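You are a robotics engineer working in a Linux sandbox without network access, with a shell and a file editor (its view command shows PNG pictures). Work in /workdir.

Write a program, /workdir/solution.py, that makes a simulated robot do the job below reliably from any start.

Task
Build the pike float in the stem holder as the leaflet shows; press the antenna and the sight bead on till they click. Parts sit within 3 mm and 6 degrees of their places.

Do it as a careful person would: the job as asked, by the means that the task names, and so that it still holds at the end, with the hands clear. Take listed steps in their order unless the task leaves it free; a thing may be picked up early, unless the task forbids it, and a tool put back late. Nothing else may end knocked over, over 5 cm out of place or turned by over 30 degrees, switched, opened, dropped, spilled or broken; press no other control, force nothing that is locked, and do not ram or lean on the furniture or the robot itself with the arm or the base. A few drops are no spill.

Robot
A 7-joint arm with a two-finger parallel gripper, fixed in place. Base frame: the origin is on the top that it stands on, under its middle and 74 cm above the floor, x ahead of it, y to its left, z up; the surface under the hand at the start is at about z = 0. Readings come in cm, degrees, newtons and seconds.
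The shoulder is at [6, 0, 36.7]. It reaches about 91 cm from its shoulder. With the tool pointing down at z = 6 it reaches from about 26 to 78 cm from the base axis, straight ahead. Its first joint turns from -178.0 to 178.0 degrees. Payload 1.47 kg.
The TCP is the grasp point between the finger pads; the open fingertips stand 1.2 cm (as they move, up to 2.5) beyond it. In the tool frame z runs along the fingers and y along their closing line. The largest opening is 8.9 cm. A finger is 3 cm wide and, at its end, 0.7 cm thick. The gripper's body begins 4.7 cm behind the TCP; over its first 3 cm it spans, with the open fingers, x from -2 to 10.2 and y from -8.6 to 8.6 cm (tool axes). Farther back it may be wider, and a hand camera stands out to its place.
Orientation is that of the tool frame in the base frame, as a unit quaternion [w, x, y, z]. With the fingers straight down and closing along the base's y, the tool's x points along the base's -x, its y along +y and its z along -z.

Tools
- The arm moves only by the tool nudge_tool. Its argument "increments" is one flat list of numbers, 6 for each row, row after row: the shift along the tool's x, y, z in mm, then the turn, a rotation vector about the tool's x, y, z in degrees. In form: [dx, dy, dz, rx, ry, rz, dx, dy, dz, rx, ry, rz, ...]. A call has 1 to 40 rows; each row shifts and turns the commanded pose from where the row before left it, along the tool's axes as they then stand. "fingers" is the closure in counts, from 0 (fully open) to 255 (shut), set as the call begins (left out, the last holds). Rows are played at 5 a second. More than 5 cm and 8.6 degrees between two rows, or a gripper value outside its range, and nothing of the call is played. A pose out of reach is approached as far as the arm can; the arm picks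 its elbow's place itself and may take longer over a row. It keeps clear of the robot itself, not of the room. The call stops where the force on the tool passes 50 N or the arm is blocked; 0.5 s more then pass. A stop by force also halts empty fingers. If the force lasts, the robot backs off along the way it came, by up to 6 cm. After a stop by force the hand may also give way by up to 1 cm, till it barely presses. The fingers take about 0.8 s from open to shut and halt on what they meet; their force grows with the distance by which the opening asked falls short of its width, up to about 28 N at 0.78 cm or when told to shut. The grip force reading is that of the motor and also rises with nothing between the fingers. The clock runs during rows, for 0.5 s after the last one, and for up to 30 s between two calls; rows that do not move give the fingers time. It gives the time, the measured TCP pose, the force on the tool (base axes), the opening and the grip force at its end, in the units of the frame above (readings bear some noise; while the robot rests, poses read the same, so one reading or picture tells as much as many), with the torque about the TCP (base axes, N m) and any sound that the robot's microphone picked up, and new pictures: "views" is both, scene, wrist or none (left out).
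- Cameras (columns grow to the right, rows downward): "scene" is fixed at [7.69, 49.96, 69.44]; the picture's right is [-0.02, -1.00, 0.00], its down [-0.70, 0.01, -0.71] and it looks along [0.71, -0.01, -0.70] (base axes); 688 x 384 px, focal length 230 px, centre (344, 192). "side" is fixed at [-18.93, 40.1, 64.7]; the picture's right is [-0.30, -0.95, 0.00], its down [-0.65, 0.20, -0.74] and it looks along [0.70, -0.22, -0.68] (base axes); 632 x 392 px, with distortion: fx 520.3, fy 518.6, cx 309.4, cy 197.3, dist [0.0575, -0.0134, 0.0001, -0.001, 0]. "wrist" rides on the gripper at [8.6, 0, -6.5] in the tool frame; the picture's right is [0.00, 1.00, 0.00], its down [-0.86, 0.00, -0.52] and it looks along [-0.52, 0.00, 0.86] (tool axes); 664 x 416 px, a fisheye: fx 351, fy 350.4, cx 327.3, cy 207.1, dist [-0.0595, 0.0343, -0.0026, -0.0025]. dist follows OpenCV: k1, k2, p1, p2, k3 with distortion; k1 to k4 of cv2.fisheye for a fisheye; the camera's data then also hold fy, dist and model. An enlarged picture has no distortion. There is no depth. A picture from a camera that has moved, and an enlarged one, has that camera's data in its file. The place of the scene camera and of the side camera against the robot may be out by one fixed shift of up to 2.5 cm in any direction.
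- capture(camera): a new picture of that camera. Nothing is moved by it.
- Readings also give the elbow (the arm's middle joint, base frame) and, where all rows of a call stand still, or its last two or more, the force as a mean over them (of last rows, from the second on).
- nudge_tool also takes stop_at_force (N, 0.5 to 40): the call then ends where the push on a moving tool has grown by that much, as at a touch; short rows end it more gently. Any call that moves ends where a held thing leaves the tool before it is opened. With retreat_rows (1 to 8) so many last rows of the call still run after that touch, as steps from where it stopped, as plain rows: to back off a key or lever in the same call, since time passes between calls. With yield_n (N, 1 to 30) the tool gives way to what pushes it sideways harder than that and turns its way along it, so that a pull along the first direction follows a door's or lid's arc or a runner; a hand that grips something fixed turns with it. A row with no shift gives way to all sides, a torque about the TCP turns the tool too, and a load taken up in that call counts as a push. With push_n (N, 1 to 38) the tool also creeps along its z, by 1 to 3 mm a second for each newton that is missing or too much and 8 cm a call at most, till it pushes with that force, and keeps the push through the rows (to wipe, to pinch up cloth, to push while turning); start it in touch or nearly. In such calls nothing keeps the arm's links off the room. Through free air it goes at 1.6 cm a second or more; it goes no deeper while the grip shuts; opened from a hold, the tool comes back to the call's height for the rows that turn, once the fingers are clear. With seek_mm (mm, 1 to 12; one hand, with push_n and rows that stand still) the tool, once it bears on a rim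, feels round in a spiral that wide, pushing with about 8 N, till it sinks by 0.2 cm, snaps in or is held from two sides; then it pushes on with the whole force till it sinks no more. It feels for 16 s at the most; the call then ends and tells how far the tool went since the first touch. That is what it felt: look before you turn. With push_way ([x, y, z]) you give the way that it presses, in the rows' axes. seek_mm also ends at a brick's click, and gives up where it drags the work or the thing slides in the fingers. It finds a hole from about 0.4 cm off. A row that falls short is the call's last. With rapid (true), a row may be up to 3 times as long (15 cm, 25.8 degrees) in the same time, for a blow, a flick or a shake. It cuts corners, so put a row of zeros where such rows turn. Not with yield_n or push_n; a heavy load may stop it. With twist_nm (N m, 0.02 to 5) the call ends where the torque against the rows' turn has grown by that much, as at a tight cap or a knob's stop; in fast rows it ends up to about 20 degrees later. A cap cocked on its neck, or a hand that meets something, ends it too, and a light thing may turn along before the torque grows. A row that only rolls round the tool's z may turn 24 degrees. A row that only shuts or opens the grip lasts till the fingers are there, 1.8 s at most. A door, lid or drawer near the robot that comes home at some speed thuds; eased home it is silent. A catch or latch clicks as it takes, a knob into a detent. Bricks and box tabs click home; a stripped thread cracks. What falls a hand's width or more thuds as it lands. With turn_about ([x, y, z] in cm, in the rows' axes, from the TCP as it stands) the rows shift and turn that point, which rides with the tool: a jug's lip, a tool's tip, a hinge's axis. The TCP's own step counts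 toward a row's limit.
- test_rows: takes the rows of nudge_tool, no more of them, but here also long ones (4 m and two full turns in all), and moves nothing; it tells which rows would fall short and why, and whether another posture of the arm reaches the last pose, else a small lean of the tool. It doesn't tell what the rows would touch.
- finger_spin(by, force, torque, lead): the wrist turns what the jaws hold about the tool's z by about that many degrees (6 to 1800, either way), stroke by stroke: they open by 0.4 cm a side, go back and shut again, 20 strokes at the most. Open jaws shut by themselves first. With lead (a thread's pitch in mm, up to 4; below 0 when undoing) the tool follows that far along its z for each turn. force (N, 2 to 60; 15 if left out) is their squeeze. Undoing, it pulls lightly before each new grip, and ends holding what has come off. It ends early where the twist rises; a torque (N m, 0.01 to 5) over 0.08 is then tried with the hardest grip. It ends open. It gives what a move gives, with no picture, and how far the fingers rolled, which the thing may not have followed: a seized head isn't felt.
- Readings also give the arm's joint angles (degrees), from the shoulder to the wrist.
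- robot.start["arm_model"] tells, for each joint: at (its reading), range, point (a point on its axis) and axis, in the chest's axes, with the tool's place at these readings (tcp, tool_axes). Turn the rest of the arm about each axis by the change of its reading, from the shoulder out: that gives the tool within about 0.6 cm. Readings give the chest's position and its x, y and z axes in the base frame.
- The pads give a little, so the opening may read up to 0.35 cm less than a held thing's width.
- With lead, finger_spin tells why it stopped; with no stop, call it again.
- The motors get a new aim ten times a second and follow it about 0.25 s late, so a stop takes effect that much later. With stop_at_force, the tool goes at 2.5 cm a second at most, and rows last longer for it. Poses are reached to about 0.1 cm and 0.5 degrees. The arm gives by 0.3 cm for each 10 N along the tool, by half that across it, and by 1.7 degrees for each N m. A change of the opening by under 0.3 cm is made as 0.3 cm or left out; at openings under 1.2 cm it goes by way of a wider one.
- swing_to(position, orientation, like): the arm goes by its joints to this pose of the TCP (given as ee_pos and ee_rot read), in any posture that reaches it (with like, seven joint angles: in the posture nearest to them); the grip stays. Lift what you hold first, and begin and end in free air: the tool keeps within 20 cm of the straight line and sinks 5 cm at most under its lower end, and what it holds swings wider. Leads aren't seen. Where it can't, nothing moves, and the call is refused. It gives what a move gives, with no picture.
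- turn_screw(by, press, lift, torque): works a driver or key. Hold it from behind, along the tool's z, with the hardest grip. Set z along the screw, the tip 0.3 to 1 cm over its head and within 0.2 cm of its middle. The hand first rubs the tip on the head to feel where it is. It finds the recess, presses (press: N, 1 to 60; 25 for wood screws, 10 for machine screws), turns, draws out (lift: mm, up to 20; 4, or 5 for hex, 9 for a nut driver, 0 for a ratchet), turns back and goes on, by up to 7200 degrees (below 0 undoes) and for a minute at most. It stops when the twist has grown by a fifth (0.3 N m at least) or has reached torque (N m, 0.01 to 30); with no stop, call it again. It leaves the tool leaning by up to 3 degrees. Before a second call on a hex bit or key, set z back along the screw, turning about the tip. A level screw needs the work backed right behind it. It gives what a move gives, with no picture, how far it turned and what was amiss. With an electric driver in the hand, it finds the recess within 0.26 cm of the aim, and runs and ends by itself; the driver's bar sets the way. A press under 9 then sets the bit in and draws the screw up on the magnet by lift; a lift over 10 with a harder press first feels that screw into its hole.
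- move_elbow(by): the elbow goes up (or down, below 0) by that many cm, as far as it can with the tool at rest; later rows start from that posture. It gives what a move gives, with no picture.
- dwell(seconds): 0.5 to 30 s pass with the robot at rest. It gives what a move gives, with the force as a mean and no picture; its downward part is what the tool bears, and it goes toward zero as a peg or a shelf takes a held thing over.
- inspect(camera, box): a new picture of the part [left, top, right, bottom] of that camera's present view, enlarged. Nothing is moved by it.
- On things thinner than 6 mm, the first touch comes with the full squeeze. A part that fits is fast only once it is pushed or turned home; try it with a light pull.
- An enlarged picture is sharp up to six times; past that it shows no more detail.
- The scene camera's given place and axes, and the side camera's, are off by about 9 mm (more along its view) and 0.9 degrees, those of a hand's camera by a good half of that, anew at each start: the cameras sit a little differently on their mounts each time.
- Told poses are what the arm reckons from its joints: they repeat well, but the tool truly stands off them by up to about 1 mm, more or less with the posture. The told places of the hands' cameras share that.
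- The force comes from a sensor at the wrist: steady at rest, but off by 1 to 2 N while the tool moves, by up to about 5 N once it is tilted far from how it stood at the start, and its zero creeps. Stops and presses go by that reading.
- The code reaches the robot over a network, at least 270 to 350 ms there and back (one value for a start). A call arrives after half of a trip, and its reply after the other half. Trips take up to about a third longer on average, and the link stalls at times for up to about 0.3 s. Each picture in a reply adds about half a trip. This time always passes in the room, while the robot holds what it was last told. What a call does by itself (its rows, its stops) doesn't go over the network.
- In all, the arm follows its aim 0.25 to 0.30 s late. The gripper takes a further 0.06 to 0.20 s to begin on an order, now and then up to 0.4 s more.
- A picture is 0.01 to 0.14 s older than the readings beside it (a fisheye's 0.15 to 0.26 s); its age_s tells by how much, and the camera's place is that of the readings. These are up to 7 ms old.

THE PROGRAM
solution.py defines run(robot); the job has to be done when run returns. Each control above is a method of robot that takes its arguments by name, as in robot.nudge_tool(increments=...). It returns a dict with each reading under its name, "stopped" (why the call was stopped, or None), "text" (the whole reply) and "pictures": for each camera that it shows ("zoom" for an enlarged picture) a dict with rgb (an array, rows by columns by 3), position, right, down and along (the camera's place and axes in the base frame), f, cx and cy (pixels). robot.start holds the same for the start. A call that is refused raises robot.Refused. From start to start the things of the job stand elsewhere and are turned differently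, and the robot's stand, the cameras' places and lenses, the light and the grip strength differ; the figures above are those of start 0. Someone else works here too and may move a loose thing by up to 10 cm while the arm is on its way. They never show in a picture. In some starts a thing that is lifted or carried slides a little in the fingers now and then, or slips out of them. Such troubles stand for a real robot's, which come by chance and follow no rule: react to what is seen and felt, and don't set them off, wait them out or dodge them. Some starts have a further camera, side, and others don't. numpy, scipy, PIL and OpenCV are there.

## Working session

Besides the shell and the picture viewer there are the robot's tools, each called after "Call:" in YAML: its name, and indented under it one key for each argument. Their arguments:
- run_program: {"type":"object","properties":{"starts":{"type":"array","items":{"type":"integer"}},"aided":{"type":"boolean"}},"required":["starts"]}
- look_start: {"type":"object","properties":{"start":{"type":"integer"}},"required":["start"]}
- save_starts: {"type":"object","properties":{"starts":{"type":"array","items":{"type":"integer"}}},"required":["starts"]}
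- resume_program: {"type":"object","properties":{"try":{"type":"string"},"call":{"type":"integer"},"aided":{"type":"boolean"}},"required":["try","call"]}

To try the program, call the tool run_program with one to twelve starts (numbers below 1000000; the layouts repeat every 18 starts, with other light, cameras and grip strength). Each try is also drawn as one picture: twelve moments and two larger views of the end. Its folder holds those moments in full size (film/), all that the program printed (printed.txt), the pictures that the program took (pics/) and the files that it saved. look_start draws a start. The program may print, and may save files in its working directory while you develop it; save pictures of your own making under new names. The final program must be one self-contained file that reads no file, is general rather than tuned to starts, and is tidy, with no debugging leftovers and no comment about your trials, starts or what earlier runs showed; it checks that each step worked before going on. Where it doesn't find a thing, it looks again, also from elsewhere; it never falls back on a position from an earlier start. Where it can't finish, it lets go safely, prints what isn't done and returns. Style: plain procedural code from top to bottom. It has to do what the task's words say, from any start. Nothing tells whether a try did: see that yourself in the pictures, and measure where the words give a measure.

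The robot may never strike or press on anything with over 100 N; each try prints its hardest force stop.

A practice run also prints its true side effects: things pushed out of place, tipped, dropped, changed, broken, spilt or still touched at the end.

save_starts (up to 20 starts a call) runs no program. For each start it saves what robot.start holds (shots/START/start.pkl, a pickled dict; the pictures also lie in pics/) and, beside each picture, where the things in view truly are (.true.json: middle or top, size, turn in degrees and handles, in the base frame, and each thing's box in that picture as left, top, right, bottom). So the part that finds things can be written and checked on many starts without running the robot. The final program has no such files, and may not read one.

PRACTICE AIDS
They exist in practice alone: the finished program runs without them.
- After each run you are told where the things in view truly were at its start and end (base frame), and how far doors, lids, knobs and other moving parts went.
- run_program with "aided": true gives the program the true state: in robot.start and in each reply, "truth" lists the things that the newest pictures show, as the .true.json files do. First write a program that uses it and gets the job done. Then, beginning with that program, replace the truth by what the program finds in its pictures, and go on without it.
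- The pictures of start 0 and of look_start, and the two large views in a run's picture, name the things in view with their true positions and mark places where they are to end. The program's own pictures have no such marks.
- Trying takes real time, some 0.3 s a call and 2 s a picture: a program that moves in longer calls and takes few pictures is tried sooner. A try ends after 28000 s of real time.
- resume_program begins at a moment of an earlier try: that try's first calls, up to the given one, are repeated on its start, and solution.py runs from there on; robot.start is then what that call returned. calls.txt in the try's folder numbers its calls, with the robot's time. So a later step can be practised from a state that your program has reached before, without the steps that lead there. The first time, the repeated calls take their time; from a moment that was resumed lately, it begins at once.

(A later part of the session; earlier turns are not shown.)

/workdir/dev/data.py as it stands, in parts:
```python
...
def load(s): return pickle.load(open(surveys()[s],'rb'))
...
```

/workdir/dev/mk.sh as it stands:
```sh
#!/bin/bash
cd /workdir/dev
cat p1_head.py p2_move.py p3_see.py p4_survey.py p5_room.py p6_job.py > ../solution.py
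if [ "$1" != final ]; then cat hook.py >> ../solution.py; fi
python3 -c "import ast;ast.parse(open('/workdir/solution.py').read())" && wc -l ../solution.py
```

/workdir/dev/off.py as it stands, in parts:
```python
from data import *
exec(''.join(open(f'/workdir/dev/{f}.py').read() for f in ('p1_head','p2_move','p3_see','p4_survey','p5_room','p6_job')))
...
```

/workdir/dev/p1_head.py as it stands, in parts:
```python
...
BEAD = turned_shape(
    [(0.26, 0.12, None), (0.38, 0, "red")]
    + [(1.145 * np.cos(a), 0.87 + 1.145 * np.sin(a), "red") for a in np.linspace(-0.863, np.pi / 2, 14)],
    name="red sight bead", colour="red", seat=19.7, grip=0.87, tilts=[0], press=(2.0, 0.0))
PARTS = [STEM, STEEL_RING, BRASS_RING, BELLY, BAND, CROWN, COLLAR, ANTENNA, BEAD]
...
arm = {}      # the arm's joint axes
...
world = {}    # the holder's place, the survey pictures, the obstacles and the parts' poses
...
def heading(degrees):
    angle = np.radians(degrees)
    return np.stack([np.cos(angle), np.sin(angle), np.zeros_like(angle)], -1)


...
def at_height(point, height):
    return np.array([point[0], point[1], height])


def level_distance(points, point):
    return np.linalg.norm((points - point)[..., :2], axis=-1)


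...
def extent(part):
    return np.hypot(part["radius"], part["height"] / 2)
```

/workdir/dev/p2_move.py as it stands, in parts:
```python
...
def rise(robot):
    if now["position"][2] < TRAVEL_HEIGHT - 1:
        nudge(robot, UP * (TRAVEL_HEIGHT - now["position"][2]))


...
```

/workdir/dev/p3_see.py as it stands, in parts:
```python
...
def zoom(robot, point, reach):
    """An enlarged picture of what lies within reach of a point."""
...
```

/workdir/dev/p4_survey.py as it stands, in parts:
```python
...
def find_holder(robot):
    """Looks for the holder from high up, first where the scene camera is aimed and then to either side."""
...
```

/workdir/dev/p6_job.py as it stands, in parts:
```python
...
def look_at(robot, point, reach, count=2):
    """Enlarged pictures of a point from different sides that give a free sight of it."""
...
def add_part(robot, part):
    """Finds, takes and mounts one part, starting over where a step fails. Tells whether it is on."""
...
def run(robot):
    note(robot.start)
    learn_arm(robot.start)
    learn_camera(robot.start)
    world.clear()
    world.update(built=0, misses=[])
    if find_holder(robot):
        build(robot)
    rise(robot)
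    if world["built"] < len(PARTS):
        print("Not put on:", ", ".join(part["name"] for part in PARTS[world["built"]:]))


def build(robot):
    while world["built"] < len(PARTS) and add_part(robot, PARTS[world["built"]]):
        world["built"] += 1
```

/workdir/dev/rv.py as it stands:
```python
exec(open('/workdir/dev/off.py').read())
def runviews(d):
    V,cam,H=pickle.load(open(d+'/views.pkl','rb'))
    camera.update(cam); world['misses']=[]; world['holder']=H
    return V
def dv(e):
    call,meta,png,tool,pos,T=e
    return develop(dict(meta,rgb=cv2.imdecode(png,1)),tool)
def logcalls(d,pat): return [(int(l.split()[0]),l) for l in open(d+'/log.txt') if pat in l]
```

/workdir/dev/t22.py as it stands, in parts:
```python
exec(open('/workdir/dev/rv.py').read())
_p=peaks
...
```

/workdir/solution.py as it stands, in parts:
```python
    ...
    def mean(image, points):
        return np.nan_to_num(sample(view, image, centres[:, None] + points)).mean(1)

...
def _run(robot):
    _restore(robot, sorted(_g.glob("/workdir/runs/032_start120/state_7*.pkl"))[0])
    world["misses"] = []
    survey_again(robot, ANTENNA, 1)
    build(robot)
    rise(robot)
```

Call:
resume_program:
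  try: "032_start120"
  call: 461
  aided: true

```text
start 120: the program ran to its end; ended at 1432 s after 191 calls; force stops 0; side effects: none; picture: runs/033_start120/film.png
truly, at the start (base frame, cm): float stem middle [40.9, -5.0, 8.6], turned -46.0 degrees; small steel ring middle [60.8, 1.4, 0.5], turned 153.0 degrees; large brass ring middle [62.1, -27.9, 0.5], turned -141.0 degrees; balsa belly middle [44.3, -14.4, 1.8], turned 133.0 degrees; black band middle [65.7, -36.5, 0.5], turned 14.0 degrees; orange crown middle [60.5, -7.5, 1.5], turned 117.0 degrees; white collar middle [54.4, -25.0, 0.5], turned 36.0 degrees; lime antenna middle [52.5, 6.1, 3.8], turned -46.0 degrees; red sight bead middle [43.2, -17.9, 1.0], turned 22.0 degrees; steel spacer middle [33.7, -0.9, 0.5], turned -45.0 degrees; peg board middle [46.9, 0.7, 1.7], turned -46.0 degrees; thumb nut middle [39.2, 4.2, 0.8], turned -45.0 degrees; steel spacer middle [29.8, 3.0, 0.5], turned -45.0 degrees; thumb nut middle [34.8, 8.6, 0.8], turned -45.0 degrees
truly, at the end (base frame, cm): float stem middle [51.8, -14.0, 8.2], turned -60.0 degrees; small steel ring middle [51.8, -14.0, 3.7], turned -107.0 degrees; large brass ring middle [51.8, -14.0, 4.6], turned -114.0 degrees; balsa belly middle [51.8, -14.0, 7.5], turned -94.0 degrees; black band middle [51.8, -14.0, 10.3], turned 27.0 degrees; orange crown middle [51.8, -14.0, 12.3], turned 99.0 degrees; white collar middle [51.8, -14.0, 14.3], turned 18.0 degrees; lime antenna middle [51.8, -14.0, 17.7], turned -53.0 degrees; red sight bead middle [51.8, -14.0, 20.7], turned -86.0 degrees; peg board middle [46.9, 0.7, 1.7], turned -47.0 degrees; steel spacer middle [33.7, -0.9, 0.5], turned -45.0 degrees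; thumb nut middle [39.2, 4.2, 0.8], turned -45.0 degrees; steel spacer middle [29.8, 3.0, 0.5], turned -45.0 degrees; thumb nut middle [34.8, 8.6, 0.8], turned -45.0 degrees; pike float leaflet middle [73.9, 8.2, 13.3], turned -45.0 degrees
built 9 calls 191 clock 1430.9 cpu 26
```

```bash
cd /workdir/dev && awk 'length>120{print FILENAME":"FNR": "$0}' p[1-6]*.py; python3 -m pyflakes --version 2>/dev/null; python3 -m pycodestyle --version 2>/dev/null; ./mk.sh final; python3 - <<'E'
import ast,re
s=open('/workdir/solution.py').read(); t=ast.parse(s)
names=[n.name for n in t.body if isinstance(n,ast.FunctionDef)]+[x.id for n in t.body if isinstance(n,ast.Assign) for x in n.targets if isinstance(x,ast.Name)]
print([n for n in names if len(re.findall(r'\b'+n+r'\b',s))<2])
for c in re.findall(r'^    "(.*?)": \[',s,re.M):
    if len(re.findall(c,s))<2: print('colour',c)
E
```

```text
p1_head.py:84:     name="balsa belly", colour="balsa or yellow", seat=5.1, grip=4.2, tilts=[0, 73, 180], propped=[20, 55, 92, 120, 160])
p1_head.py:87:     name="black band", colour="grey or black", seat=9.9, grip=0.45, tilts=[0, 90], propped=[18, 40, 65], reversible=True)
p2_move.py:42:             return joints if (abs(joints - arm["limits"].mean(1)) < np.ptp(arm["limits"], axis=1) / 2 - 5).all() else None
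p4_survey.py:74:         hidden = cv2.morphologyEx(hidden.astype(np.uint8), operation, cv2.getStructuringElement(cv2.MORPH_ELLIPSE, (size, size)))
p6_job.py:18:         options = [(cost + 20 * (angle < 40 + 10 * count), *rest) for (cost, *rest), angle in zip(options, apart) if angle > 35]
p6_job.py:36:         views = look_at(robot, at_height(spot, min(part["height"] / 2, 5)), extent(part) + 2.5, 4 if part is BEAD else 2)
p6_job.py:184:         options = [other for other in options if level_distance(other[3], spot) > 8 or other[2][:, 1] @ axes[:, 1] < 0.7]
p6_job.py:262:     around_it = [0.18 * heading(angle) for angle in range(0, 360, 60)] + [0.36 * heading(angle) for angle in range(0, 360, 30)]
1266 ../solution.py
[]
```

```bash
cd /workdir/dev && python3 - <<'E'
def rep(f,*pairs):
    s=open(f).read()
    for a,b in pairs:
        assert s.count(a)==1,(f,a)
        s=s.replace(a,b)
    open(f,'w').write(s)
rep('p1_head.py',
 ('grip=4.2, tilts=[0, 73, 180], propped=[20, 55, 92, 120, 160])','grip=4.2, tilts=[0, 73, 180],\n    propped=[20, 55, 92, 120, 160])'),
 ('grip=0.45, tilts=[0, 90], propped=[18, 40, 65], reversible=True)','grip=0.45, tilts=[0, 90], propped=[18, 40, 65],\n    reversible=True)'))
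rep('p2_move.py',
 ('''            return joints if (abs(joints - arm["limits"].mean(1)) < np.ptp(arm["limits"], axis=1) / 2 - 5).all() else None
''','''            lowest, highest = arm["limits"].T
            return joints if ((lowest + 5 < joints) & (joints < highest - 5)).all() else None
'''))
rep('p4_survey.py',
 ('''        hidden = cv2.morphologyEx(hidden.astype(np.uint8), operation, cv2.getStructuringElement(cv2.MORPH_ELLIPSE, (size, size)))
''','''        disc = cv2.getStructuringElement(cv2.MORPH_ELLIPSE, (size, size))
        hidden = cv2.morphologyEx(hidden.astype(np.uint8), operation, disc)
'''))
rep('p6_job.py',
 ('''        options = [(cost + 20 * (angle < 40 + 10 * count), *rest) for (cost, *rest), angle in zip(options, apart) if angle > 35]
''','''        options = [(cost + 20 * (angle < 40 + 10 * count), *rest)
                   for (cost, *rest), angle in zip(options, apart) if angle > 35]
'''),
 ('''        views = look_at(robot, at_height(spot, min(part["height"] / 2, 5)), extent(part) + 2.5, 4 if part is BEAD else 2)
''','''        middle = at_height(spot, min(part["height"] / 2, 5))
        views = look_at(robot, middle, extent(part) + 2.5, 4 if part is BEAD else 2)
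'''),
 ('''        options = [other for other in options if level_distance(other[3], spot) > 8 or other[2][:, 1] @ axes[:, 1] < 0.7]
''','''        options = [other for other in options
                   if level_distance(other[3], spot) > 8 or other[2][:, 1] @ axes[:, 1] < 0.7]
'''),
 ('''    around_it = [0.18 * heading(angle) for angle in range(0, 360, 60)] + [0.36 * heading(angle) for angle in range(0, 360, 30)]
    for offset in [np.zeros(3)] + around_it:
''','''    for offset in [np.zeros(3), *0.18 * heading(np.arange(0, 360, 60)), *0.36 * heading(np.arange(0, 360, 30))]:
'''),
 ('''    if find_holder(robot):
        build(robot)
    rise(robot)
    if world["built"] < len(PARTS):
        print("Not put on:", ", ".join(part["name"] for part in PARTS[world["built"]:]))


def build(robot):
    while world["built"] < len(PARTS) and add_part(robot, PARTS[world["built"]]):
        world["built"] += 1
''','''    if find_holder(robot):
        while world["built"] < len(PARTS) and add_part(robot, PARTS[world["built"]]):
            world["built"] += 1
    else:
        print("The stem holder was not found.")
    rise(robot)
    if world["built"] < len(PARTS):
        print("Not fitted:", ", ".join(part["name"] for part in PARTS[world["built"]:]))
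'''))
E
python3 - <<'E'
exec(open('/workdir/dev/rv.py').read().replace("from data","import sys; sys.path.insert(0,'/workdir/dev'); from data")) if False else None
import numpy as np,sys
sys.path.insert(0,'/workdir/dev')
exec(open('/workdir/dev/p1_head.py').read())
print(np.round([np.zeros(3), *0.18 * heading(np.arange(0, 360, 60)), *0.36 * heading(np.arange(0, 360, 30))],2)[:9].tolist())
import pickle,glob
w,c,a=pickle.load(open(glob.glob('/workdir/runs/032_start120/state_7*.pkl')[0],'rb')); print(a['limits'].tolist())
E
./mk.sh final; grep -c "_log\|pickle\|open(" ../solution.py; tail -22 ../solution.py; grep -n "#" ../solution.py | grep -v "# ------"
```

```text
[[0.0, 0.0, 0.0], [0.18, 0.0, 0.0], [0.09, 0.16, 0.0], [-0.09, 0.16, 0.0], [-0.18, 0.0, 0.0], [-0.09, -0.16, 0.0], [0.09, -0.16, 0.0], [0.36, 0.0, 0.0], [0.31, 0.18, 0.0]]
[[-175.0, 175.0], [-116.0, 118.0], [-175.0, 175.0], [-3.0, 181.0], [-175.0, 175.0], [-95.0, 178.0], [-175.0, 175.0]]
1270 ../solution.py
0
            lay_down(robot, part, held, -60 if hole_unseen else laying_pitch(held))
        elif held and not mounted:
            let_go(robot)
        if (mounted or attempt and not pose) and (pose := on_float(robot, part)):
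            return "press" not in part or press_home(robot, part, pose)
    return False


def run(robot):
    note(robot.start)
    learn_arm(robot.start)
    learn_camera(robot.start)
    world.clear()
    world.update(built=0, misses=[])
    if find_holder(robot):
        while world["built"] < len(PARTS) and add_part(robot, PARTS[world["built"]]):
            world["built"] += 1
    else:
        print("The stem holder was not found.")
    rise(robot)
    if world["built"] < len(PARTS):
        print("Not fitted:", ", ".join(part["name"] for part in PARTS[world["built"]:]))
15:WORK_RADIUS = 42.0  # the hand stays this near to the holder, clear of the room's furniture
18:BLOCK_TOP = 2.6  # the block on the peg board in which the stem stands at first
21:LEVEL_SHIFT = [1, 1, 0.001, 0.01]  # a fit's play where the height and the axis are known
24:# Ranges of log(red / green), log(blue / green) and log(brightness), each relative to the bench.
44:# The colours of a shiny surface where it mirrors the ceiling and where it mirrors the bench.
67:# seat: the height of the part's underside in the float; grip: the height on the part where the
68:# fingers take it; tilts: the angles of its axis from the vertical at which it can rest on
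69:# something flat; propped: the same when it leans on something;
70:# press: the height on the part where the fingertips press it home, and their opening.
112:now = {}      # the latest readings
113:arm = {}      # the arm's joint axes
114:camera = {}   # the wrist camera's lens, its mount and the bench's colour in its pictures
115:world = {}    # the holder's place, the survey pictures, the obstacles and the parts' poses
387:        tint[(rows > 0.63) & (abs(columns - 0.5) > 0.15)] = np.nan  # the open fingers stand here
965:    clearance = 0.17 if width > 1 else -0.03  # a thin rod is taken with the fingertips brushing the bench
```

Call:
run_program:
  starts: [2000,2001,2002,2003,2004,2005]
  aided: false

```text
start 2000: the program ran to its end; ended at 1160 s after 565 calls; force stops 0; side effects: none; picture: runs/034_start2000/film.png
truly, at the start (base frame, cm): float stem middle [37.3, 21.6, 8.6], turned -8.0 degrees; small steel ring middle [57.2, 34.7, 0.5], turned 171.0 degrees; large brass ring middle [63.9, 36.8, 0.5], turned 157.0 degrees; balsa belly middle [40.7, 31.9, 3.4], turned 26.0 degrees; black band middle [57.9, 16.8, 0.5], turned 111.0 degrees; orange crown middle [44.3, 9.4, 1.5], turned 20.0 degrees; white collar middle [48.3, 42.5, 0.5], turned -158.0 degrees; lime antenna middle [39.5, 37.4, 3.8], turned -8.0 degrees; red sight bead middle [75.3, 22.3, 1.0], turned 166.0 degrees; steel spacer middle [29.5, 23.2, 0.5], turned 0.0 degrees; steel spacer middle [24.0, 23.2, 0.5], turned 0.0 degrees; peg board middle [38.4, 29.7, 1.7], turned -8.0 degrees; thumb nut middle [29.8, 30.7, 0.8], turned 0.0 degrees; thumb nut middle [23.5, 30.7, 0.8], turned 0.0 degrees
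truly, at the end (base frame, cm): float stem middle [51.5, 26.7, 8.2], turned -16.0 degrees; small steel ring middle [51.5, 26.7, 3.7], turned 142.0 degrees; large brass ring middle [51.4, 26.7, 4.6], turned 153.0 degrees; balsa belly middle [51.5, 26.7, 7.5], turned 20.0 degrees; black band middle [51.5, 26.7, 10.3], turned 130.0 degrees; orange crown middle [51.5, 26.7, 12.3], turned 32.0 degrees; white collar middle [51.5, 26.7, 14.3], turned -41.0 degrees; lime antenna middle [51.5, 26.7, 17.7], turned 20.0 degrees; red sight bead middle [51.5, 26.7, 20.7], turned 176.0 degrees; peg board middle [38.4, 29.7, 1.7], turned -8.0 degrees; pike float leaflet middle [54.2, 57.8, 13.3], turned 1.0 degrees; thumb nut middle [29.8, 30.7, 0.8], turned 0.0 degrees; steel spacer middle [29.5, 23.2, 0.5], turned 0.0 degrees; thumb nut middle [23.5, 30.7, 0.8], turned 0.0 degrees; steel spacer middle [24.0, 23.2, 0.5], turned 0.0 degrees

start 2001: the program ran to its end; ended at 1242 s after 558 calls; force stops 0; side effects: none; picture: runs/034_start2001/film.png
truly, at the start (base frame, cm): float stem middle [44.3, 18.3, 8.6], turned -2.0 degrees; small steel ring middle [65.1, 16.4, 0.5], turned -115.0 degrees; large brass ring middle [73.2, 24.3, 0.5], turned -53.0 degrees; balsa belly middle [38.0, 16.8, 2.4], turned 108.0 degrees; black band middle [74.9, 31.3, 0.5], turned 112.0 degrees; orange crown middle [58.0, 8.6, 1.5], turned 153.0 degrees; white collar middle [62.8, 36.4, 0.5], turned -33.0 degrees; lime antenna middle [44.8, 34.3, 3.8], turned -2.0 degrees; red sight bead middle [56.9, 35.6, 1.0], turned -67.0 degrees; steel spacer middle [32.3, 9.5, 0.5], turned -29.0 degrees; steel spacer middle [29.0, 18.2, 0.5], turned 0.0 degrees; peg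 board middle [44.6, 26.5, 1.7], turned -2.0 degrees; stock red and navy float middle [74.8, -38.3, 30.2], turned 31.0 degrees; thumb nut middle [34.8, 25.7, 0.8], turned 0.0 degrees
truly, at the end (base frame, cm): float stem middle [56.5, 21.7, 8.2], turned 2.0 degrees; small steel ring middle [56.5, 21.7, 3.7], turned -139.0 degrees; large brass ring middle [56.5, 21.7, 4.6], turned -58.0 degrees; balsa belly middle [56.5, 21.7, 7.5], turned 124.0 degrees; black band middle [56.6, 21.7, 10.3], turned 96.0 degrees; orange crown middle [56.6, 21.7, 12.3], turned 167.0 degrees; white collar middle [56.6, 21.7, 14.3], turned -9.0 degrees; lime antenna middle [56.5, 21.7, 17.7], turned 1.0 degrees; red sight bead middle [56.5, 21.7, 20.7], turned -73.0 degrees; pike float leaflet middle [56.6, 52.9, 13.3], turned 0.0 degrees; peg board middle [44.6, 26.5, 1.7], turned -2.0 degrees; thumb nut middle [34.8, 25.7, 0.8], turned 0.0 degrees

start 2002: the program ran to its end; ended at 1027 s after 497 calls; force stops 0; side effects: none; picture: runs/034_start2002/film.png
truly, at the start (base frame, cm): float stem middle [26.0, 24.9, 8.6], turned -7.0 degrees; small steel ring middle [51.0, 20.4, 0.5], turned -125.0 degrees; large brass ring middle [41.2, 32.4, 0.5], turned -139.0 degrees; balsa belly middle [16.8, 45.0, 2.4], turned -148.0 degrees; black band middle [40.8, 15.1, 0.5], turned 72.0 degrees; orange crown middle [49.9, 28.7, 1.5], turned 103.0 degrees; white collar middle [17.0, 36.2, 0.5], turned 87.0 degrees; lime antenna middle [27.8, 40.8, 3.8], turned -7.0 degrees; red sight bead middle [56.2, 37.6, 1.0], turned -35.0 degrees; stock red and navy float middle [54.8, -33.3, 30.2], turned 31.0 degrees; stock red and navy float middle [57.3,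 -32.6, 30.2], turned 158.0 degrees; stock red and navy float middle [55.8, -35.0, 30.2], turned -154.0 degrees; blue-lidded stock jar middle [55.7, -35.0, 37.1], turned 180.0 degrees
truly, at the end (base frame, cm): float stem middle [36.5, 26.7, 8.2], turned -22.0 degrees; small steel ring middle [36.5, 26.7, 3.7], turned -156.0 degrees; large brass ring middle [36.5, 26.7, 4.6], turned -174.0 degrees; balsa belly middle [36.5, 26.7, 7.5], turned -11.0 degrees; black band middle [36.5, 26.7, 10.3], turned 95.0 degrees; orange crown middle [36.6, 26.7, 12.3], turned 111.0 degrees; white collar middle [36.5, 26.7, 14.3], turned 56.0 degrees; lime antenna middle [36.5, 26.7, 17.7], turned 4.0 degrees; red sight bead middle [36.5, 26.7, 20.7], turned -28.0 degrees; peg board middle [27.0, 33.1, 1.7], turned -7.0 degrees; steel spacer middle [14.5, 23.2, 0.5], turned 0.0 degrees; thumb nut middle [14.8, 30.7, 0.8], turned 0.0 degrees; steel spacer middle [9.0, 23.2, 0.5], turned 0.0 degrees; thumb nut middle [8.5, 30.7, 0.8], turned 0.0 degrees

start 2003: the program ran to its end; ended at 965 s after 496 calls; force stops 0; side effects: none; picture: runs/034_start2003/film.png
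truly, at the start (base frame, cm): float stem middle [26.4, -36.5, 8.6], turned -77.0 degrees; small steel ring middle [29.8, -72.5, 0.5], turned -105.0 degrees; large brass ring middle [18.1, -35.9, 0.5], turned -117.0 degrees; balsa belly middle [16.8, -47.8, 2.4], turned -53.0 degrees; black band middle [38.1, -63.8, 0.5], turned 150.0 degrees; orange crown middle [40.6, -45.3, 1.5], turned -97.0 degrees; white collar middle [18.2, -20.1, 0.5], turned -85.0 degrees; lime antenna middle [42.0, -32.9, 3.8], turned -77.0 degrees; red sight bead middle [23.9, -55.4, 1.0], turned -37.0 degrees; sinker mould leaflet middle [58.1, -4.0, 13.3], turned -90.0 degrees; mould top middle [38.7, -4.0, 0.8], turned -90.0 degrees; thumb nut middle [30.7, -18.5, 0.8], turned -90.0 degrees; thumb nut middle [30.7, -24.8, 0.8], turned -90.0 degrees; pike float leaflet middle [58.1, -46.5, 13.3], turned -90.0 degrees; peg board middle [34.5, -34.6, 1.7], turned -77.0 degrees; steel spacer middle [23.2, -19.0, 0.5], turned -90.0 degrees
truly, at the end (base frame, cm): float stem middle [26.7, -46.5, 8.2], turned -83.0 degrees; small steel ring middle [26.7, -46.5, 3.7], turned -142.0 degrees; large brass ring middle [26.7, -46.5, 4.6], turned -111.0 degrees; balsa belly middle [26.6, -46.6, 7.5], turned -35.0 degrees; black band middle [26.6, -46.6, 10.3], turned 144.0 degrees; orange crown middle [26.6, -46.6, 12.3], turned -113.0 degrees; white collar middle [26.6, -46.6, 14.3], turned -47.0 degrees; lime antenna middle [26.7, -46.5, 17.7], turned -71.0 degrees; red sight bead middle [26.7, -46.5, 20.7], turned -28.0 degrees; pike float leaflet middle [58.1, -46.5, 13.3], turned -90.0 degrees; peg board middle [34.5, -34.6, 1.7], turned -77.0 degrees; thumb nut middle [30.7, -24.8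, 0.8], turned -90.0 degrees; steel spacer middle [23.2, -24.5, 0.5], turned -90.0 degrees; thumb nut middle [30.7, -18.5, 0.8], turned -90.0 degrees; steel spacer middle [23.2, -19.0, 0.5], turned -90.0 degrees

start 2004: the program ran to its end; ended at 1022 s after 512 calls; force stops 0; side effects: none; picture: runs/034_start2004/film.png
truly, at the start (base frame, cm): float stem middle [35.7, 20.6, 8.6], turned 0.0 degrees; small steel ring middle [60.1, 36.9, 0.5], turned -176.0 degrees; large brass ring middle [52.9, 37.5, 0.5], turned -179.0 degrees; balsa belly middle [52.3, 30.5, 2.4], turned -25.0 degrees; black band middle [76.8, 25.1, 0.5], turned 56.0 degrees; orange crown middle [57.4, 13.9, 1.5], turned -61.0 degrees; white collar middle [58.1, 21.1, 0.5], turned 138.0 degrees; lime antenna middle [35.8, 36.6, 3.8], turned 0.0 degrees; red sight bead middle [42.1, 7.6, 1.0], turned 113.0 degrees; blue-lidded stock jar middle [65.7, -40.0, 37.1], turned 180.0 degrees
truly, at the end (base frame, cm): float stem middle [46.5, 21.7, 8.2], turned -13.0 degrees; small steel ring middle [46.6, 21.6, 3.7], turned -59.0 degrees; large brass ring middle [46.6, 21.6, 4.6], turned -66.0 degrees; balsa belly middle [46.5, 21.6, 7.5], turned -38.0 degrees; black band middle [46.6, 21.6, 10.3], turned -94.0 degrees; orange crown middle [46.6, 21.6, 12.3], turned -44.0 degrees; white collar middle [46.6, 21.6, 14.3], turned 150.0 degrees; lime antenna middle [46.5, 21.6, 17.7], turned 49.0 degrees; red sight bead middle [46.5, 21.6, 20.7], turned 125.0 degrees; pike float leaflet middle [48.9, 52.4, 13.3], turned 1.0 degrees; peg board middle [35.7, 28.9, 1.7], turned 0.0 degrees; thumb nut middle [24.8, 25.7, 0.8], turned 0.0 degrees; steel spacer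 middle [24.5, 18.2, 0.5], turned 0.0 degrees

start 2005: the program ran to its end; ended at 909 s after 456 calls; force stops 0; side effects: none; picture: runs/034_start2005/film.png
truly, at the start (base frame, cm): float stem middle [35.3, 17.2, 8.6], turned 6.0 degrees; small steel ring middle [44.8, 17.3, 0.5], turned -82.0 degrees; large brass ring middle [63.9, 21.1, 0.5], turned -107.0 degrees; balsa belly middle [59.1, 34.8, 2.4], turned 175.0 degrees; black band middle [46.4, 10.3, 0.5], turned -6.0 degrees; orange crown middle [55.7, 16.6, 1.5], turned -7.0 degrees; white collar middle [44.7, 39.5, 0.5], turned 137.0 degrees; lime antenna middle [33.6, 33.1, 3.8], turned 6.0 degrees; red sight bead middle [58.9, 29.2, 1.0], turned 20.0 degrees; stock red and navy float middle [64.8, -33.3, 30.2], turned 31.0 degrees; stock red and navy float middle [64.9, -35.3, 31.2], turned -68.0 degrees; stock red and navy float middle [65.8, -35.0, 30.2], turned -154.0 degrees; blue-lidded stock jar middle [65.7, -35.0, 37.1], turned 180.0 degrees; peg board middle [34.4, 25.4, 1.7], turned 6.0 degrees
truly, at the end (base frame, cm): float stem middle [46.5, 26.7, 8.2], turned 6.0 degrees; small steel ring middle [46.6, 26.6, 3.7], turned -29.0 degrees; large brass ring middle [46.6, 26.7, 4.6], turned -92.0 degrees; balsa belly middle [46.5, 26.6, 7.5], turned 167.0 degrees; black band middle [46.5, 26.6, 10.3], turned 12.0 degrees; orange crown middle [46.5, 26.7, 12.3], turned 7.0 degrees; white collar middle [46.5, 26.6, 14.3], turned 130.0 degrees; lime antenna middle [46.5, 26.7, 17.7], turned 16.0 degrees; red sight bead middle [46.5, 26.7, 20.7], turned 30.0 degrees; peg board middle [34.4, 25.4, 1.7], turned 6.0 degrees; steel spacer middle [24.5, 23.2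, 0.5], turned 0.0 degrees; pike float leaflet middle [46.5, 58.1, 13.3], turned 0.0 degrees; thumb nut middle [24.8, 30.7, 0.8], turned 0.0 degrees
```

View /workdir/runs/034_start2001/film.png

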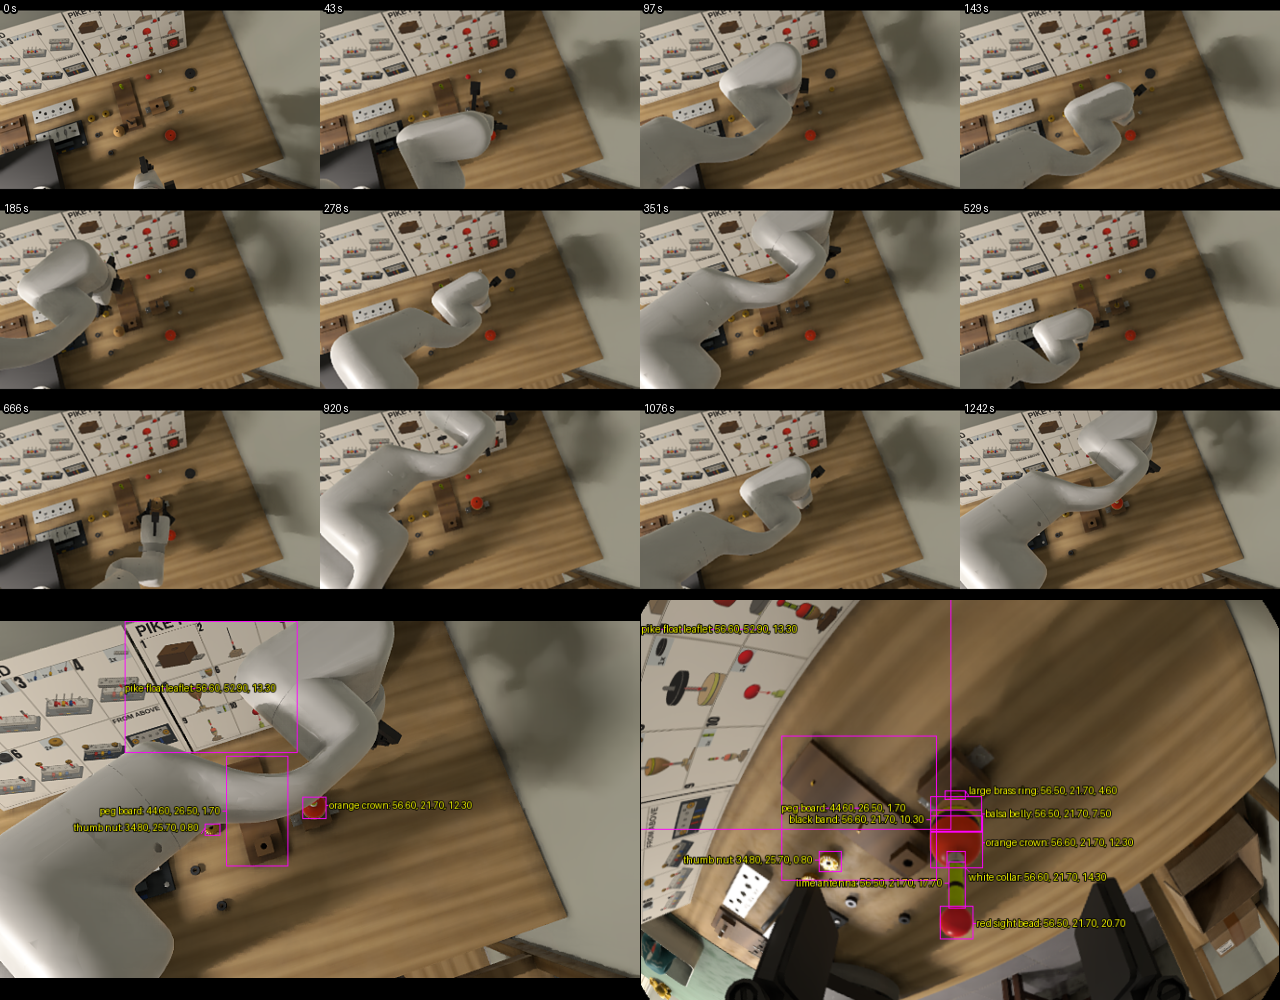

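```bash
cd /workdir/runs && for d in 034_*; do echo $d $(cat $d/printed.txt | wc -c) $(ls $d | tr '\n' ' '); done; head -5 034_start2001/calls.txt
```

```text
034_start2000 0 calls.txt film film.png pics printed.txt solution.py
034_start2001 0 calls.txt film film.png pics printed.txt solution.py
034_start2002 0 calls.txt film film.png pics printed.txt solution.py
034_start2003 0 calls.txt film film.png pics printed.txt solution.py
034_start2004 0 calls.txt film film.png pics printed.txt solution.py
034_start2005 0 calls.txt film film.png pics printed.txt solution.py
1 1.7 s nudge_tool
2 8.8 s swing_to
3 9.3 s capture
4 15.9 s swing_to
5 16.2 s capture
```

Call:
run_program:
  starts: [2006,2007,2008,2009,2010,2011]
  aided: false

```text
start 2006: the program ran to its end; ended at 1087 s after 523 calls; force stops 0; side effects: none; picture: runs/035_start2006/film.png
truly, at the start (base frame, cm): float stem middle [22.9, 24.0, 8.6], turned -4.0 degrees; small steel ring middle [32.8, 36.2, 0.5], turned 132.0 degrees; large brass ring middle [43.3, 18.7, 0.5], turned -99.0 degrees; balsa belly middle [57.7, 19.7, 2.4], turned 68.0 degrees; black band middle [53.0, 29.4, 0.5], turned -70.0 degrees; orange crown middle [41.9, 40.5, 1.5], turned 130.0 degrees; white collar middle [45.7, 14.5, 0.5], turned -121.0 degrees; lime antenna middle [24.1, 39.9, 3.8], turned -4.0 degrees; red sight bead middle [28.0, 16.3, 1.0], turned 171.0 degrees; pike float leaflet middle [37.6, 58.2, 13.3], turned 1.0 degrees; thumb nut middle [14.8, 30.7, 0.8], turned 0.0 degrees; sinker mould leaflet middle [-6.0, 58.1, 13.3], turned 0.0 degrees; peg board middle [23.5, 32.2, 1.7], turned -4.0 degrees; thumb nut middle [8.5, 30.7, 0.8], turned 0.0 degrees; steel spacer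 middle [14.5, 23.2, 0.5], turned 0.0 degrees; mould top middle [-6.0, 38.7, 0.8], turned 0.0 degrees
truly, at the end (base frame, cm): float stem middle [36.5, 26.7, 8.2], turned -21.0 degrees; small steel ring middle [36.5, 26.7, 3.7], turned 108.0 degrees; large brass ring middle [36.5, 26.7, 4.6], turned -75.0 degrees; balsa belly middle [36.6, 26.7, 7.5], turned 90.0 degrees; black band middle [36.6, 26.7, 10.3], turned -64.0 degrees; orange crown middle [36.6, 26.7, 12.3], turned 138.0 degrees; white collar middle [36.5, 26.7, 14.3], turned -96.0 degrees; lime antenna middle [36.5, 26.7, 17.7], turned -20.0 degrees; red sight bead middle [36.5, 26.7, 20.7], turned -163.0 degrees; peg board middle [23.5, 32.2, 1.7], turned -4.0 degrees; pike float leaflet middle [37.6, 58.2, 13.3], turned 1.0 degrees; thumb nut middle [14.8, 30.7, 0.8], turned 0.0 degrees; steel spacer middle [14.5, 23.2, 0.5], turned 0.0 degrees

start 2007: the program ran to its end; ended at 1135 s after 523 calls; force stops 0; side effects: none; picture: runs/035_start2007/film.png
truly, at the start (base frame, cm): float stem middle [44.0, 22.2, 8.6], turned 0.0 degrees; small steel ring middle [59.4, 20.4, 0.5], turned -27.0 degrees; large brass ring middle [70.0, 31.5, 0.5], turned 71.0 degrees; balsa belly middle [54.0, 42.2, 2.4], turned 169.0 degrees; black band middle [53.1, 14.0, 0.5], turned 58.0 degrees; orange crown middle [82.9, 32.2, 1.5], turned 175.0 degrees; white collar middle [59.6, 14.2, 0.5], turned -24.0 degrees; lime antenna middle [44.0, 38.2, 3.8], turned 0.0 degrees; red sight bead middle [73.9, 38.1, 1.0], turned -11.0 degrees; steel spacer middle [34.5, 23.2, 0.5], turned 0.0 degrees; steel spacer middle [29.0, 23.2, 0.5], turned 0.0 degrees
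truly, at the end (base frame, cm): float stem middle [56.5, 26.6, 8.2], turned 10.0 degrees; small steel ring middle [56.5, 26.6, 3.7], turned -5.0 degrees; large brass ring middle [56.6, 26.6, 4.6], turned 52.0 degrees; balsa belly middle [56.5, 26.6, 7.5], turned -118.0 degrees; black band middle [56.5, 26.6, 10.3], turned 73.0 degrees; orange crown middle [56.5, 26.6, 12.3], turned 146.0 degrees; white collar middle [56.6, 26.6, 14.3], turned -14.0 degrees; lime antenna middle [56.5, 26.6, 17.7], turned 10.0 degrees; red sight bead middle [56.5, 26.6, 20.7], turned 24.0 degrees; peg board middle [44.0, 30.4, 1.7], turned 0.0 degrees; pike float leaflet middle [56.5, 58.0, 13.3], turned 0.0 degrees; steel spacer middle [34.5, 23.2, 0.5], turned 0.0 degrees; thumb nut middle [34.8, 30.7, 0.8], turned 0.0 degrees

start 2008: the program ran to its end; ended at 933 s after 464 calls; force stops 0; side effects: none; picture: runs/035_start2008/film.png
truly, at the start (base frame, cm): float stem middle [29.0, 22.2, 8.6], turned 0.0 degrees; small steel ring middle [35.0, 9.8, 0.5], turned -1.0 degrees; large brass ring middle [39.3, 18.9, 0.5], turned 123.0 degrees; balsa belly middle [53.4, 37.6, 2.4], turned -125.0 degrees; black band middle [43.3, 41.5, 0.5], turned 57.0 degrees; orange crown middle [62.2, 25.8, 1.5], turned 60.0 degrees; white collar middle [38.3, 8.7, 0.5], turned -7.0 degrees; lime antenna middle [29.0, 38.2, 3.8], turned 0.0 degrees; red sight bead middle [18.9, 39.9, 1.0], turned -130.0 degrees; stock red and navy float middle [62.3, -32.6, 30.2], turned 158.0 degrees; blue-lidded stock jar middle [60.7, -35.0, 37.1], turned 180.0 degrees
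truly, at the end (base frame, cm): float stem middle [41.5, 26.7, 8.2], turned -9.0 degrees; small steel ring middle [41.5, 26.7, 3.7], turned 26.0 degrees; large brass ring middle [41.5, 26.8, 4.6], turned 109.0 degrees; balsa belly middle [41.4, 26.7, 7.5], turned -128.0 degrees; black band middle [41.4, 26.7, 10.3], turned 146.0 degrees; orange crown middle [41.5, 26.8, 12.3], turned 76.0 degrees; white collar middle [41.5, 26.7, 14.3], turned 21.0 degrees; lime antenna middle [41.5, 26.7, 17.7], turned -37.0 degrees; red sight bead middle [41.5, 26.7, 20.7], turned -131.0 degrees; peg board middle [29.0, 30.4, 1.7], turned 0.0 degrees; pike float leaflet middle [41.5, 58.1, 13.3], turned 0.0 degrees; thumb nut middle [19.8, 30.7, 0.8], turned 0.0 degrees; steel spacer middle [19.5, 23.2, 0.5], turned 0.0 degrees

start 2009: the program ran to its end; ended at 935 s after 470 calls; force stops 0; side effects: none; picture: runs/035_start2009/film.png
truly, at the start (base frame, cm): float stem middle [28.1, 21.1, 8.6], turned 0.0 degrees; small steel ring middle [39.8, 40.2, 0.5], turned 79.0 degrees; large brass ring middle [56.1, 31.1, 0.5], turned -34.0 degrees; balsa belly middle [48.9, 13.1, 2.4], turned -8.0 degrees; black band middle [30.8, 12.4, 0.5], turned -53.0 degrees; orange crown middle [51.2, 22.1, 1.5], turned 94.0 degrees; white collar middle [22.7, 46.1, 0.5], turned -58.0 degrees; lime antenna middle [28.0, 37.1, 3.8], turned 0.0 degrees; red sight bead middle [65.9, 26.8, 1.0], turned 133.0 degrees; peg board middle [28.1, 29.3, 1.7], turned 0.0 degrees; steel spacer middle [19.5, 23.2, 0.5], turned 0.0 degrees; thumb nut middle [19.8, 30.7, 0.8], turned 0.0 degrees
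truly, at the end (base frame, cm): float stem middle [41.5, 26.7, 8.2], turned -11.0 degrees; small steel ring middle [41.5, 26.7, 3.7], turned 118.0 degrees; large brass ring middle [41.5, 26.7, 4.6], turned -32.0 degrees; balsa belly middle [41.6, 26.7, 7.5], turned 15.0 degrees; black band middle [41.6, 26.7, 10.3], turned -44.0 degrees; orange crown middle [41.6, 26.7, 12.3], turned 135.0 degrees; white collar middle [41.5, 26.7, 14.3], turned 7.0 degrees; lime antenna middle [41.6, 26.7, 17.7], turned -44.0 degrees; red sight bead middle [41.6, 26.7, 20.7], turned 146.0 degrees; peg board middle [28.1, 29.3, 1.7], turned 0.0 degrees; pike float leaflet middle [50.3, 56.3, 13.3], turned -5.0 degrees; steel spacer middle [19.5, 23.2, 0.5], turned 0.0 degrees; thumb nut middle [19.8, 30.7, 0.8], turned 0.0 degrees

start 2010: the program ran to its end; ended at 1339 s after 629 calls; force stops 0; side effects: none; picture: runs/035_start2010/film.png
truly, at the start (base frame, cm): float stem middle [40.9, -5.0, 8.6], turned -46.0 degrees; small steel ring middle [60.8, 1.4, 0.5], turned 153.0 degrees; large brass ring middle [62.1, -27.9, 0.5], turned -141.0 degrees; balsa belly middle [44.3, -14.4, 1.8], turned 133.0 degrees; black band middle [65.7, -36.5, 0.5], turned 14.0 degrees; orange crown middle [60.5, -7.5, 1.5], turned 117.0 degrees; white collar middle [54.4, -25.0, 0.5], turned 36.0 degrees; lime antenna middle [52.5, 6.1, 3.8], turned -46.0 degrees; red sight bead middle [43.2, -17.9, 1.0], turned 22.0 degrees; thumb nut middle [39.2, 4.2, 0.8], turned -45.0 degrees; peg board middle [46.9, 0.7, 1.7], turned -46.0 degrees; thumb nut middle [34.8, 8.6, 0.8], turned -45.0 degrees; steel spacer middle [33.7, -0.9, 0.5], turned -45.0 degrees; steel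 spacer middle [29.8, 3.0, 0.5], turned -45.0 degrees; pike float leaflet middle [73.9, 8.2, 13.3], turned -45.0 degrees; mould top middle [30.2, 24.5, 0.8], turned -45.0 degrees
truly, at the end (base frame, cm): float stem middle [51.8, -14.0, 8.2], turned -57.0 degrees; small steel ring middle [51.8, -14.0, 3.7], turned -178.0 degrees; large brass ring middle [51.8, -14.0, 4.6], turned -99.0 degrees; balsa belly middle [51.8, -14.0, 7.5], turned -95.0 degrees; black band middle [51.8, -14.0, 10.3], turned 29.0 degrees; orange crown middle [51.8, -14.0, 12.3], turned 103.0 degrees; white collar middle [51.8, -14.0, 14.3], turned 21.0 degrees; lime antenna middle [51.8, -14.0, 17.7], turned -51.0 degrees; red sight bead middle [51.8, -14.0, 20.7], turned 164.0 degrees; peg board middle [46.9, 0.7, 1.7], turned -46.0 degrees; pike float leaflet middle [73.9, 8.2, 13.3], turned -45.0 degrees; steel spacer middle [33.7, -0.9, 0.5], turned -45.0 degrees; thumb nut middle [39.2, 4.2, 0.8], turned -45.0 degrees

start 2011: the program ran to its end; ended at 2092 s after 1125 calls; force stops 0; side effects: none; picture: runs/035_start2011/film.png
truly, at the start (base frame, cm): float stem middle [10.4, -33.2, 8.6], turned -95.0 degrees; small steel ring middle [28.4, -69.6, 0.5], turned 17.0 degrees; large brass ring middle [14.2, -55.1, 0.5], turned -98.0 degrees; balsa belly middle [19.5, -67.5, 2.4], turned -148.0 degrees; black band middle [10.5, -69.6, 0.5], turned -105.0 degrees; orange crown middle [7.7, -51.8, 1.5], turned -174.0 degrees; white collar middle [14.5, -61.4, 0.5], turned -149.0 degrees; lime antenna middle [26.3, -34.6, 3.8], turned -95.0 degrees; red sight bead middle [26.4, -24.8, 1.0], turned 150.0 degrees; peg board middle [18.6, -33.9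, 1.7], turned -95.0 degrees; steel spacer middle [13.2, -24.5, 0.5], turned -90.0 degrees; thumb nut middle [20.7, -24.8, 0.8], turned -90.0 degrees; steel spacer middle [13.2, -19.0, 0.5], turned -90.0 degrees; thumb nut middle [20.7, -18.5, 0.8], turned -90.0 degrees
truly, at the end (base frame, cm): float stem middle [16.7, -46.5, 8.2], turned -92.0 degrees; small steel ring middle [16.7, -46.5, 3.7], turned -22.0 degrees; large brass ring middle [16.7, -46.5, 4.6], turned -149.0 degrees; balsa belly middle [16.7, -46.5, 7.5], turned -147.0 degrees; black band middle [16.7, -46.5, 10.3], turned -99.0 degrees; orange crown middle [16.7, -46.5, 12.3], turned -126.0 degrees; white collar middle [16.7, -46.5, 14.3], turned -142.0 degrees; lime antenna middle [16.7, -46.5, 17.7], turned -152.0 degrees; red sight bead middle [38.5, -26.1, 1.0], turned -118.0 degrees; pike float leaflet middle [47.9, -50.6, 13.3], turned -87.0 degrees; peg board middle [18.6, -33.9, 1.7], turned -95.0 degrees; thumb nut middle [20.7, -24.8, 0.8], turned -90.0 degrees; steel spacer middle [13.2, -24.5, 0.5], turned -90.0 degrees; thumb nut middle [20.7, -18.5, 0.8], turned -90.0 degrees; steel spacer middle [13.2, -19.0, 0.5], turned -90.0 degrees
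Not fitted: red sight bead
```

```bash
cd /workdir/runs/035_start2011 && cmp solution.py ../../solution.py && cat printed.txt && ls pics | wc -l && python3 - <<'E'
L=[l.split() for l in open('calls.txt')]
s=''.join({'nudge_tool':'n','swing_to':'S','capture':'c','inspect':'i'}.get(l[3],'?') for l in L)
for a in range(380,len(s),100): print(a+1, L[a][1], s[a:a+100])
E
ls pics | sed -n '1,6p'
```

```text
Not fitted: red sight bead
1018
381 783.2 nnnnnnnnnSciScinSnnnnnnnnnnnnnnnnnnSciSciSciSncinSciScinSninnnninnnnnScScScScScScScScSciSciSciScinSn
481 977.1 ninnnnnnScScScScScScScScSciSciSciScinSnninnnnnnScScScScScScScScSciSciSciScinSnninnnnnnScScScScScScSc
581 1175.3 ScSciSciSciScinSnninnnnnnScScScScScScScScSciSciSciScinSnninnnnnnScScScScScScScScSciSciSciSciSciSciSc
681 1361.4 ScScScScScScScSciSciSciScinSnninnnnnnScScScScScScScScSciSciSciSciSciSciScScScScScScScScSciSciSciSciS
781 1532.1 ciSciScScScScScScScScSciSciSciSciSciSciScScScScScScScScSciSciSciSciSciSciScScScScScScScScSciSciSciSc
881 1692.1 iSciSciScScScScScScScScSciSciSciSciSciSciScScScScScScScScSciSciSciSciSciSciScScScScScScScScSciSciSci
981 1858.2 SciSciSciScScScScScScScScSciSciSciSciSciSciScScScScScScScScSciSciSciSciSciSciScScScScScScScScSciSciS
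1081 2021.8 ciSciSciSciScScScScScScScScSciSciSciSciSciSci
000_scene.json
000_scene.png
000_side.json
000_side.png
000_wrist.json
000_wrist.png
```

View /workdir/runs/035_start2011/film.png

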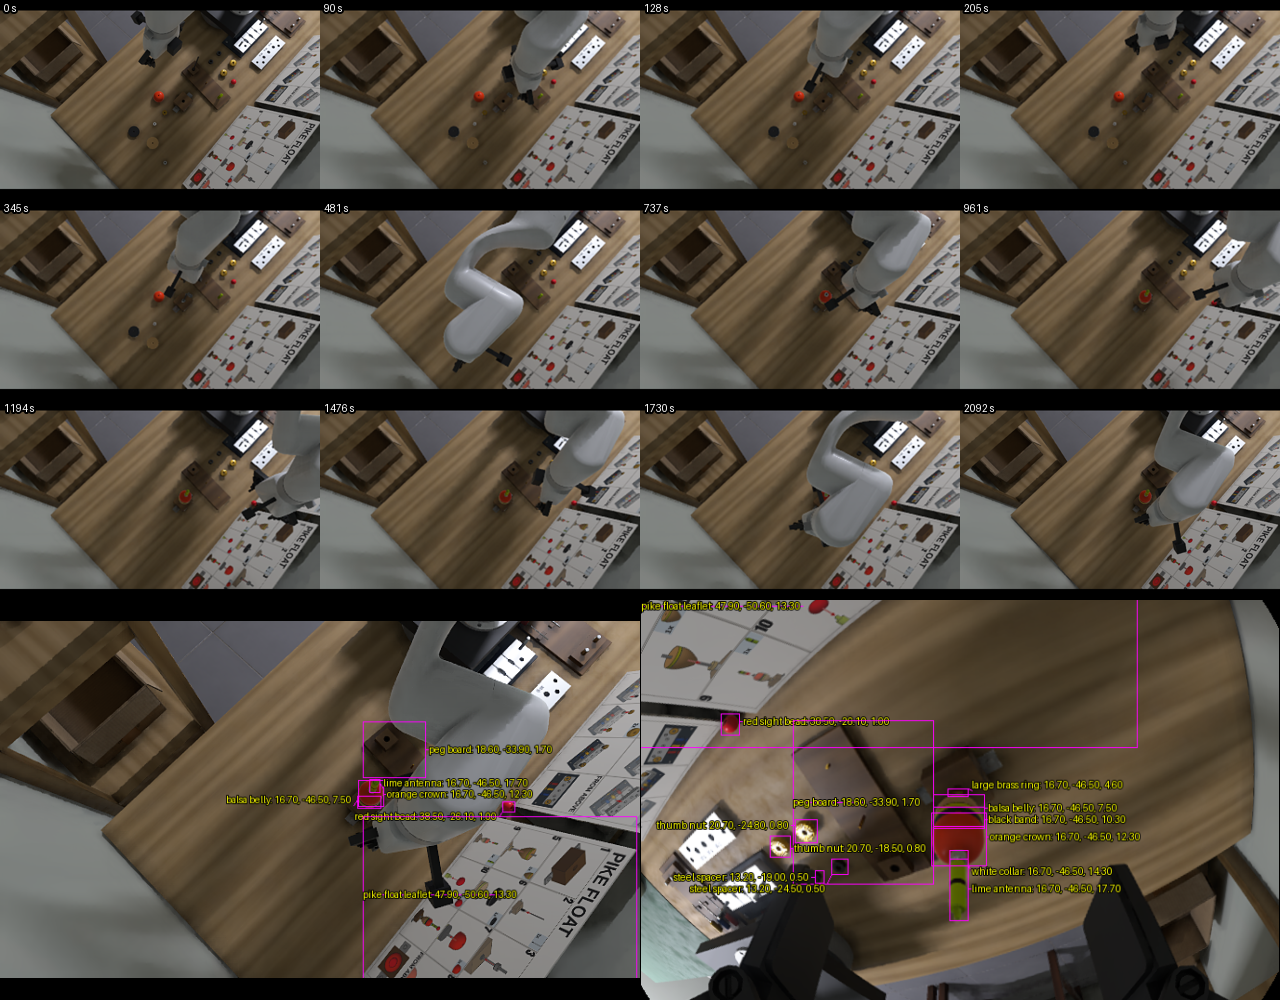

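```bash
cd /workdir/runs/035_start2011 && ls pics | grep -c png && ls pics | grep zoom.png | awk '{printf "%s ", substr($0,1,index($0,"_")-1)}' | cut -c1-1500; echo; sed -n 423,452p calls.txt | awk '{printf "%s:%s:%s ",$1,$2,substr($4,1,3)}'; echo; ls pics | tail -3; python3 -c "
import json,glob
f=sorted(glob.glob('pics/*zoom.json'))[100]; print(f, json.load(open(f)))"
```

```text
509
010 013 017 020 024 027 031 034 037 039 042 044 049 053 059 070 076 079 080 1000 1003 1006 1009 1012 1015 1035 1038 1041 1044 1047 1050 1069 1072 1075 1078 1082 1085 1104 1107 1110 1113 1116 1119 1138 1141 1145 1148 1151 1154 115 1173 1176 1179 1182 1185 1188 119 122 126 129 133 138 148 153 156 157 170 174 177 180 185 189 195 197 198 211 214 217 221 225 235 240 243 244 261 264 267 271 275 279 285 287 288 305 308 311 315 319 324 330 332 333 346 349 352 355 360 369 374 376 377 394 397 400 404 408 416 421 424 425 437 440 464 467 470 475 479 482 486 491 516 519 522 525 531 557 560 563 566 571 597 600 603 606 612 637 640 643 646 652 678 681 684 687 692 718 721 724 727 730 733 752 755 758 762 767 792 795 798 801 805 808 827 830 833 836 839 842 862 865 868 871 874 877 896 899 902 905 909 912 931 934 937 940 943 946 966 969 972 975 978 981 

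423:859.9:cap 424:860.5:ins 425:863.5:swi 426:865.2:nud 427:865.5:cap 428:866.1:ins 429:867.6:nud 430:871.5:swi 431:871.9:cap 432:872.5:ins 433:875.9:swi 434:876.2:cap 435:876.8:ins 436:879.9:nud 437:882.8:swi 438:891.5:nud 439:891.8:ins 440:895.4:nud 441:896.5:nud 442:898.7:nud 443:900.2:nud 444:900.5:ins 445:903.5:nud 446:905.0:nud 447:907.0:nud 448:909.0:nud 449:910.9:nud 450:914.8:swi 451:915.1:cap 452:918.1:swi 
997_wrist.png
999_wrist.json
999_wrist.png
pics/332_zoom.json {'position': [21.88, -51.13, 29.42], 'right': [-0.9751, -0.2219, -0.0023], 'down': [-0.1912, 0.8343, 0.5172], 'along': [-0.1128, 0.5047, -0.8559], 'f': 1366.0, 'cx': -127.7, 'cy': 609.2, 'age_s': 0.244}
```

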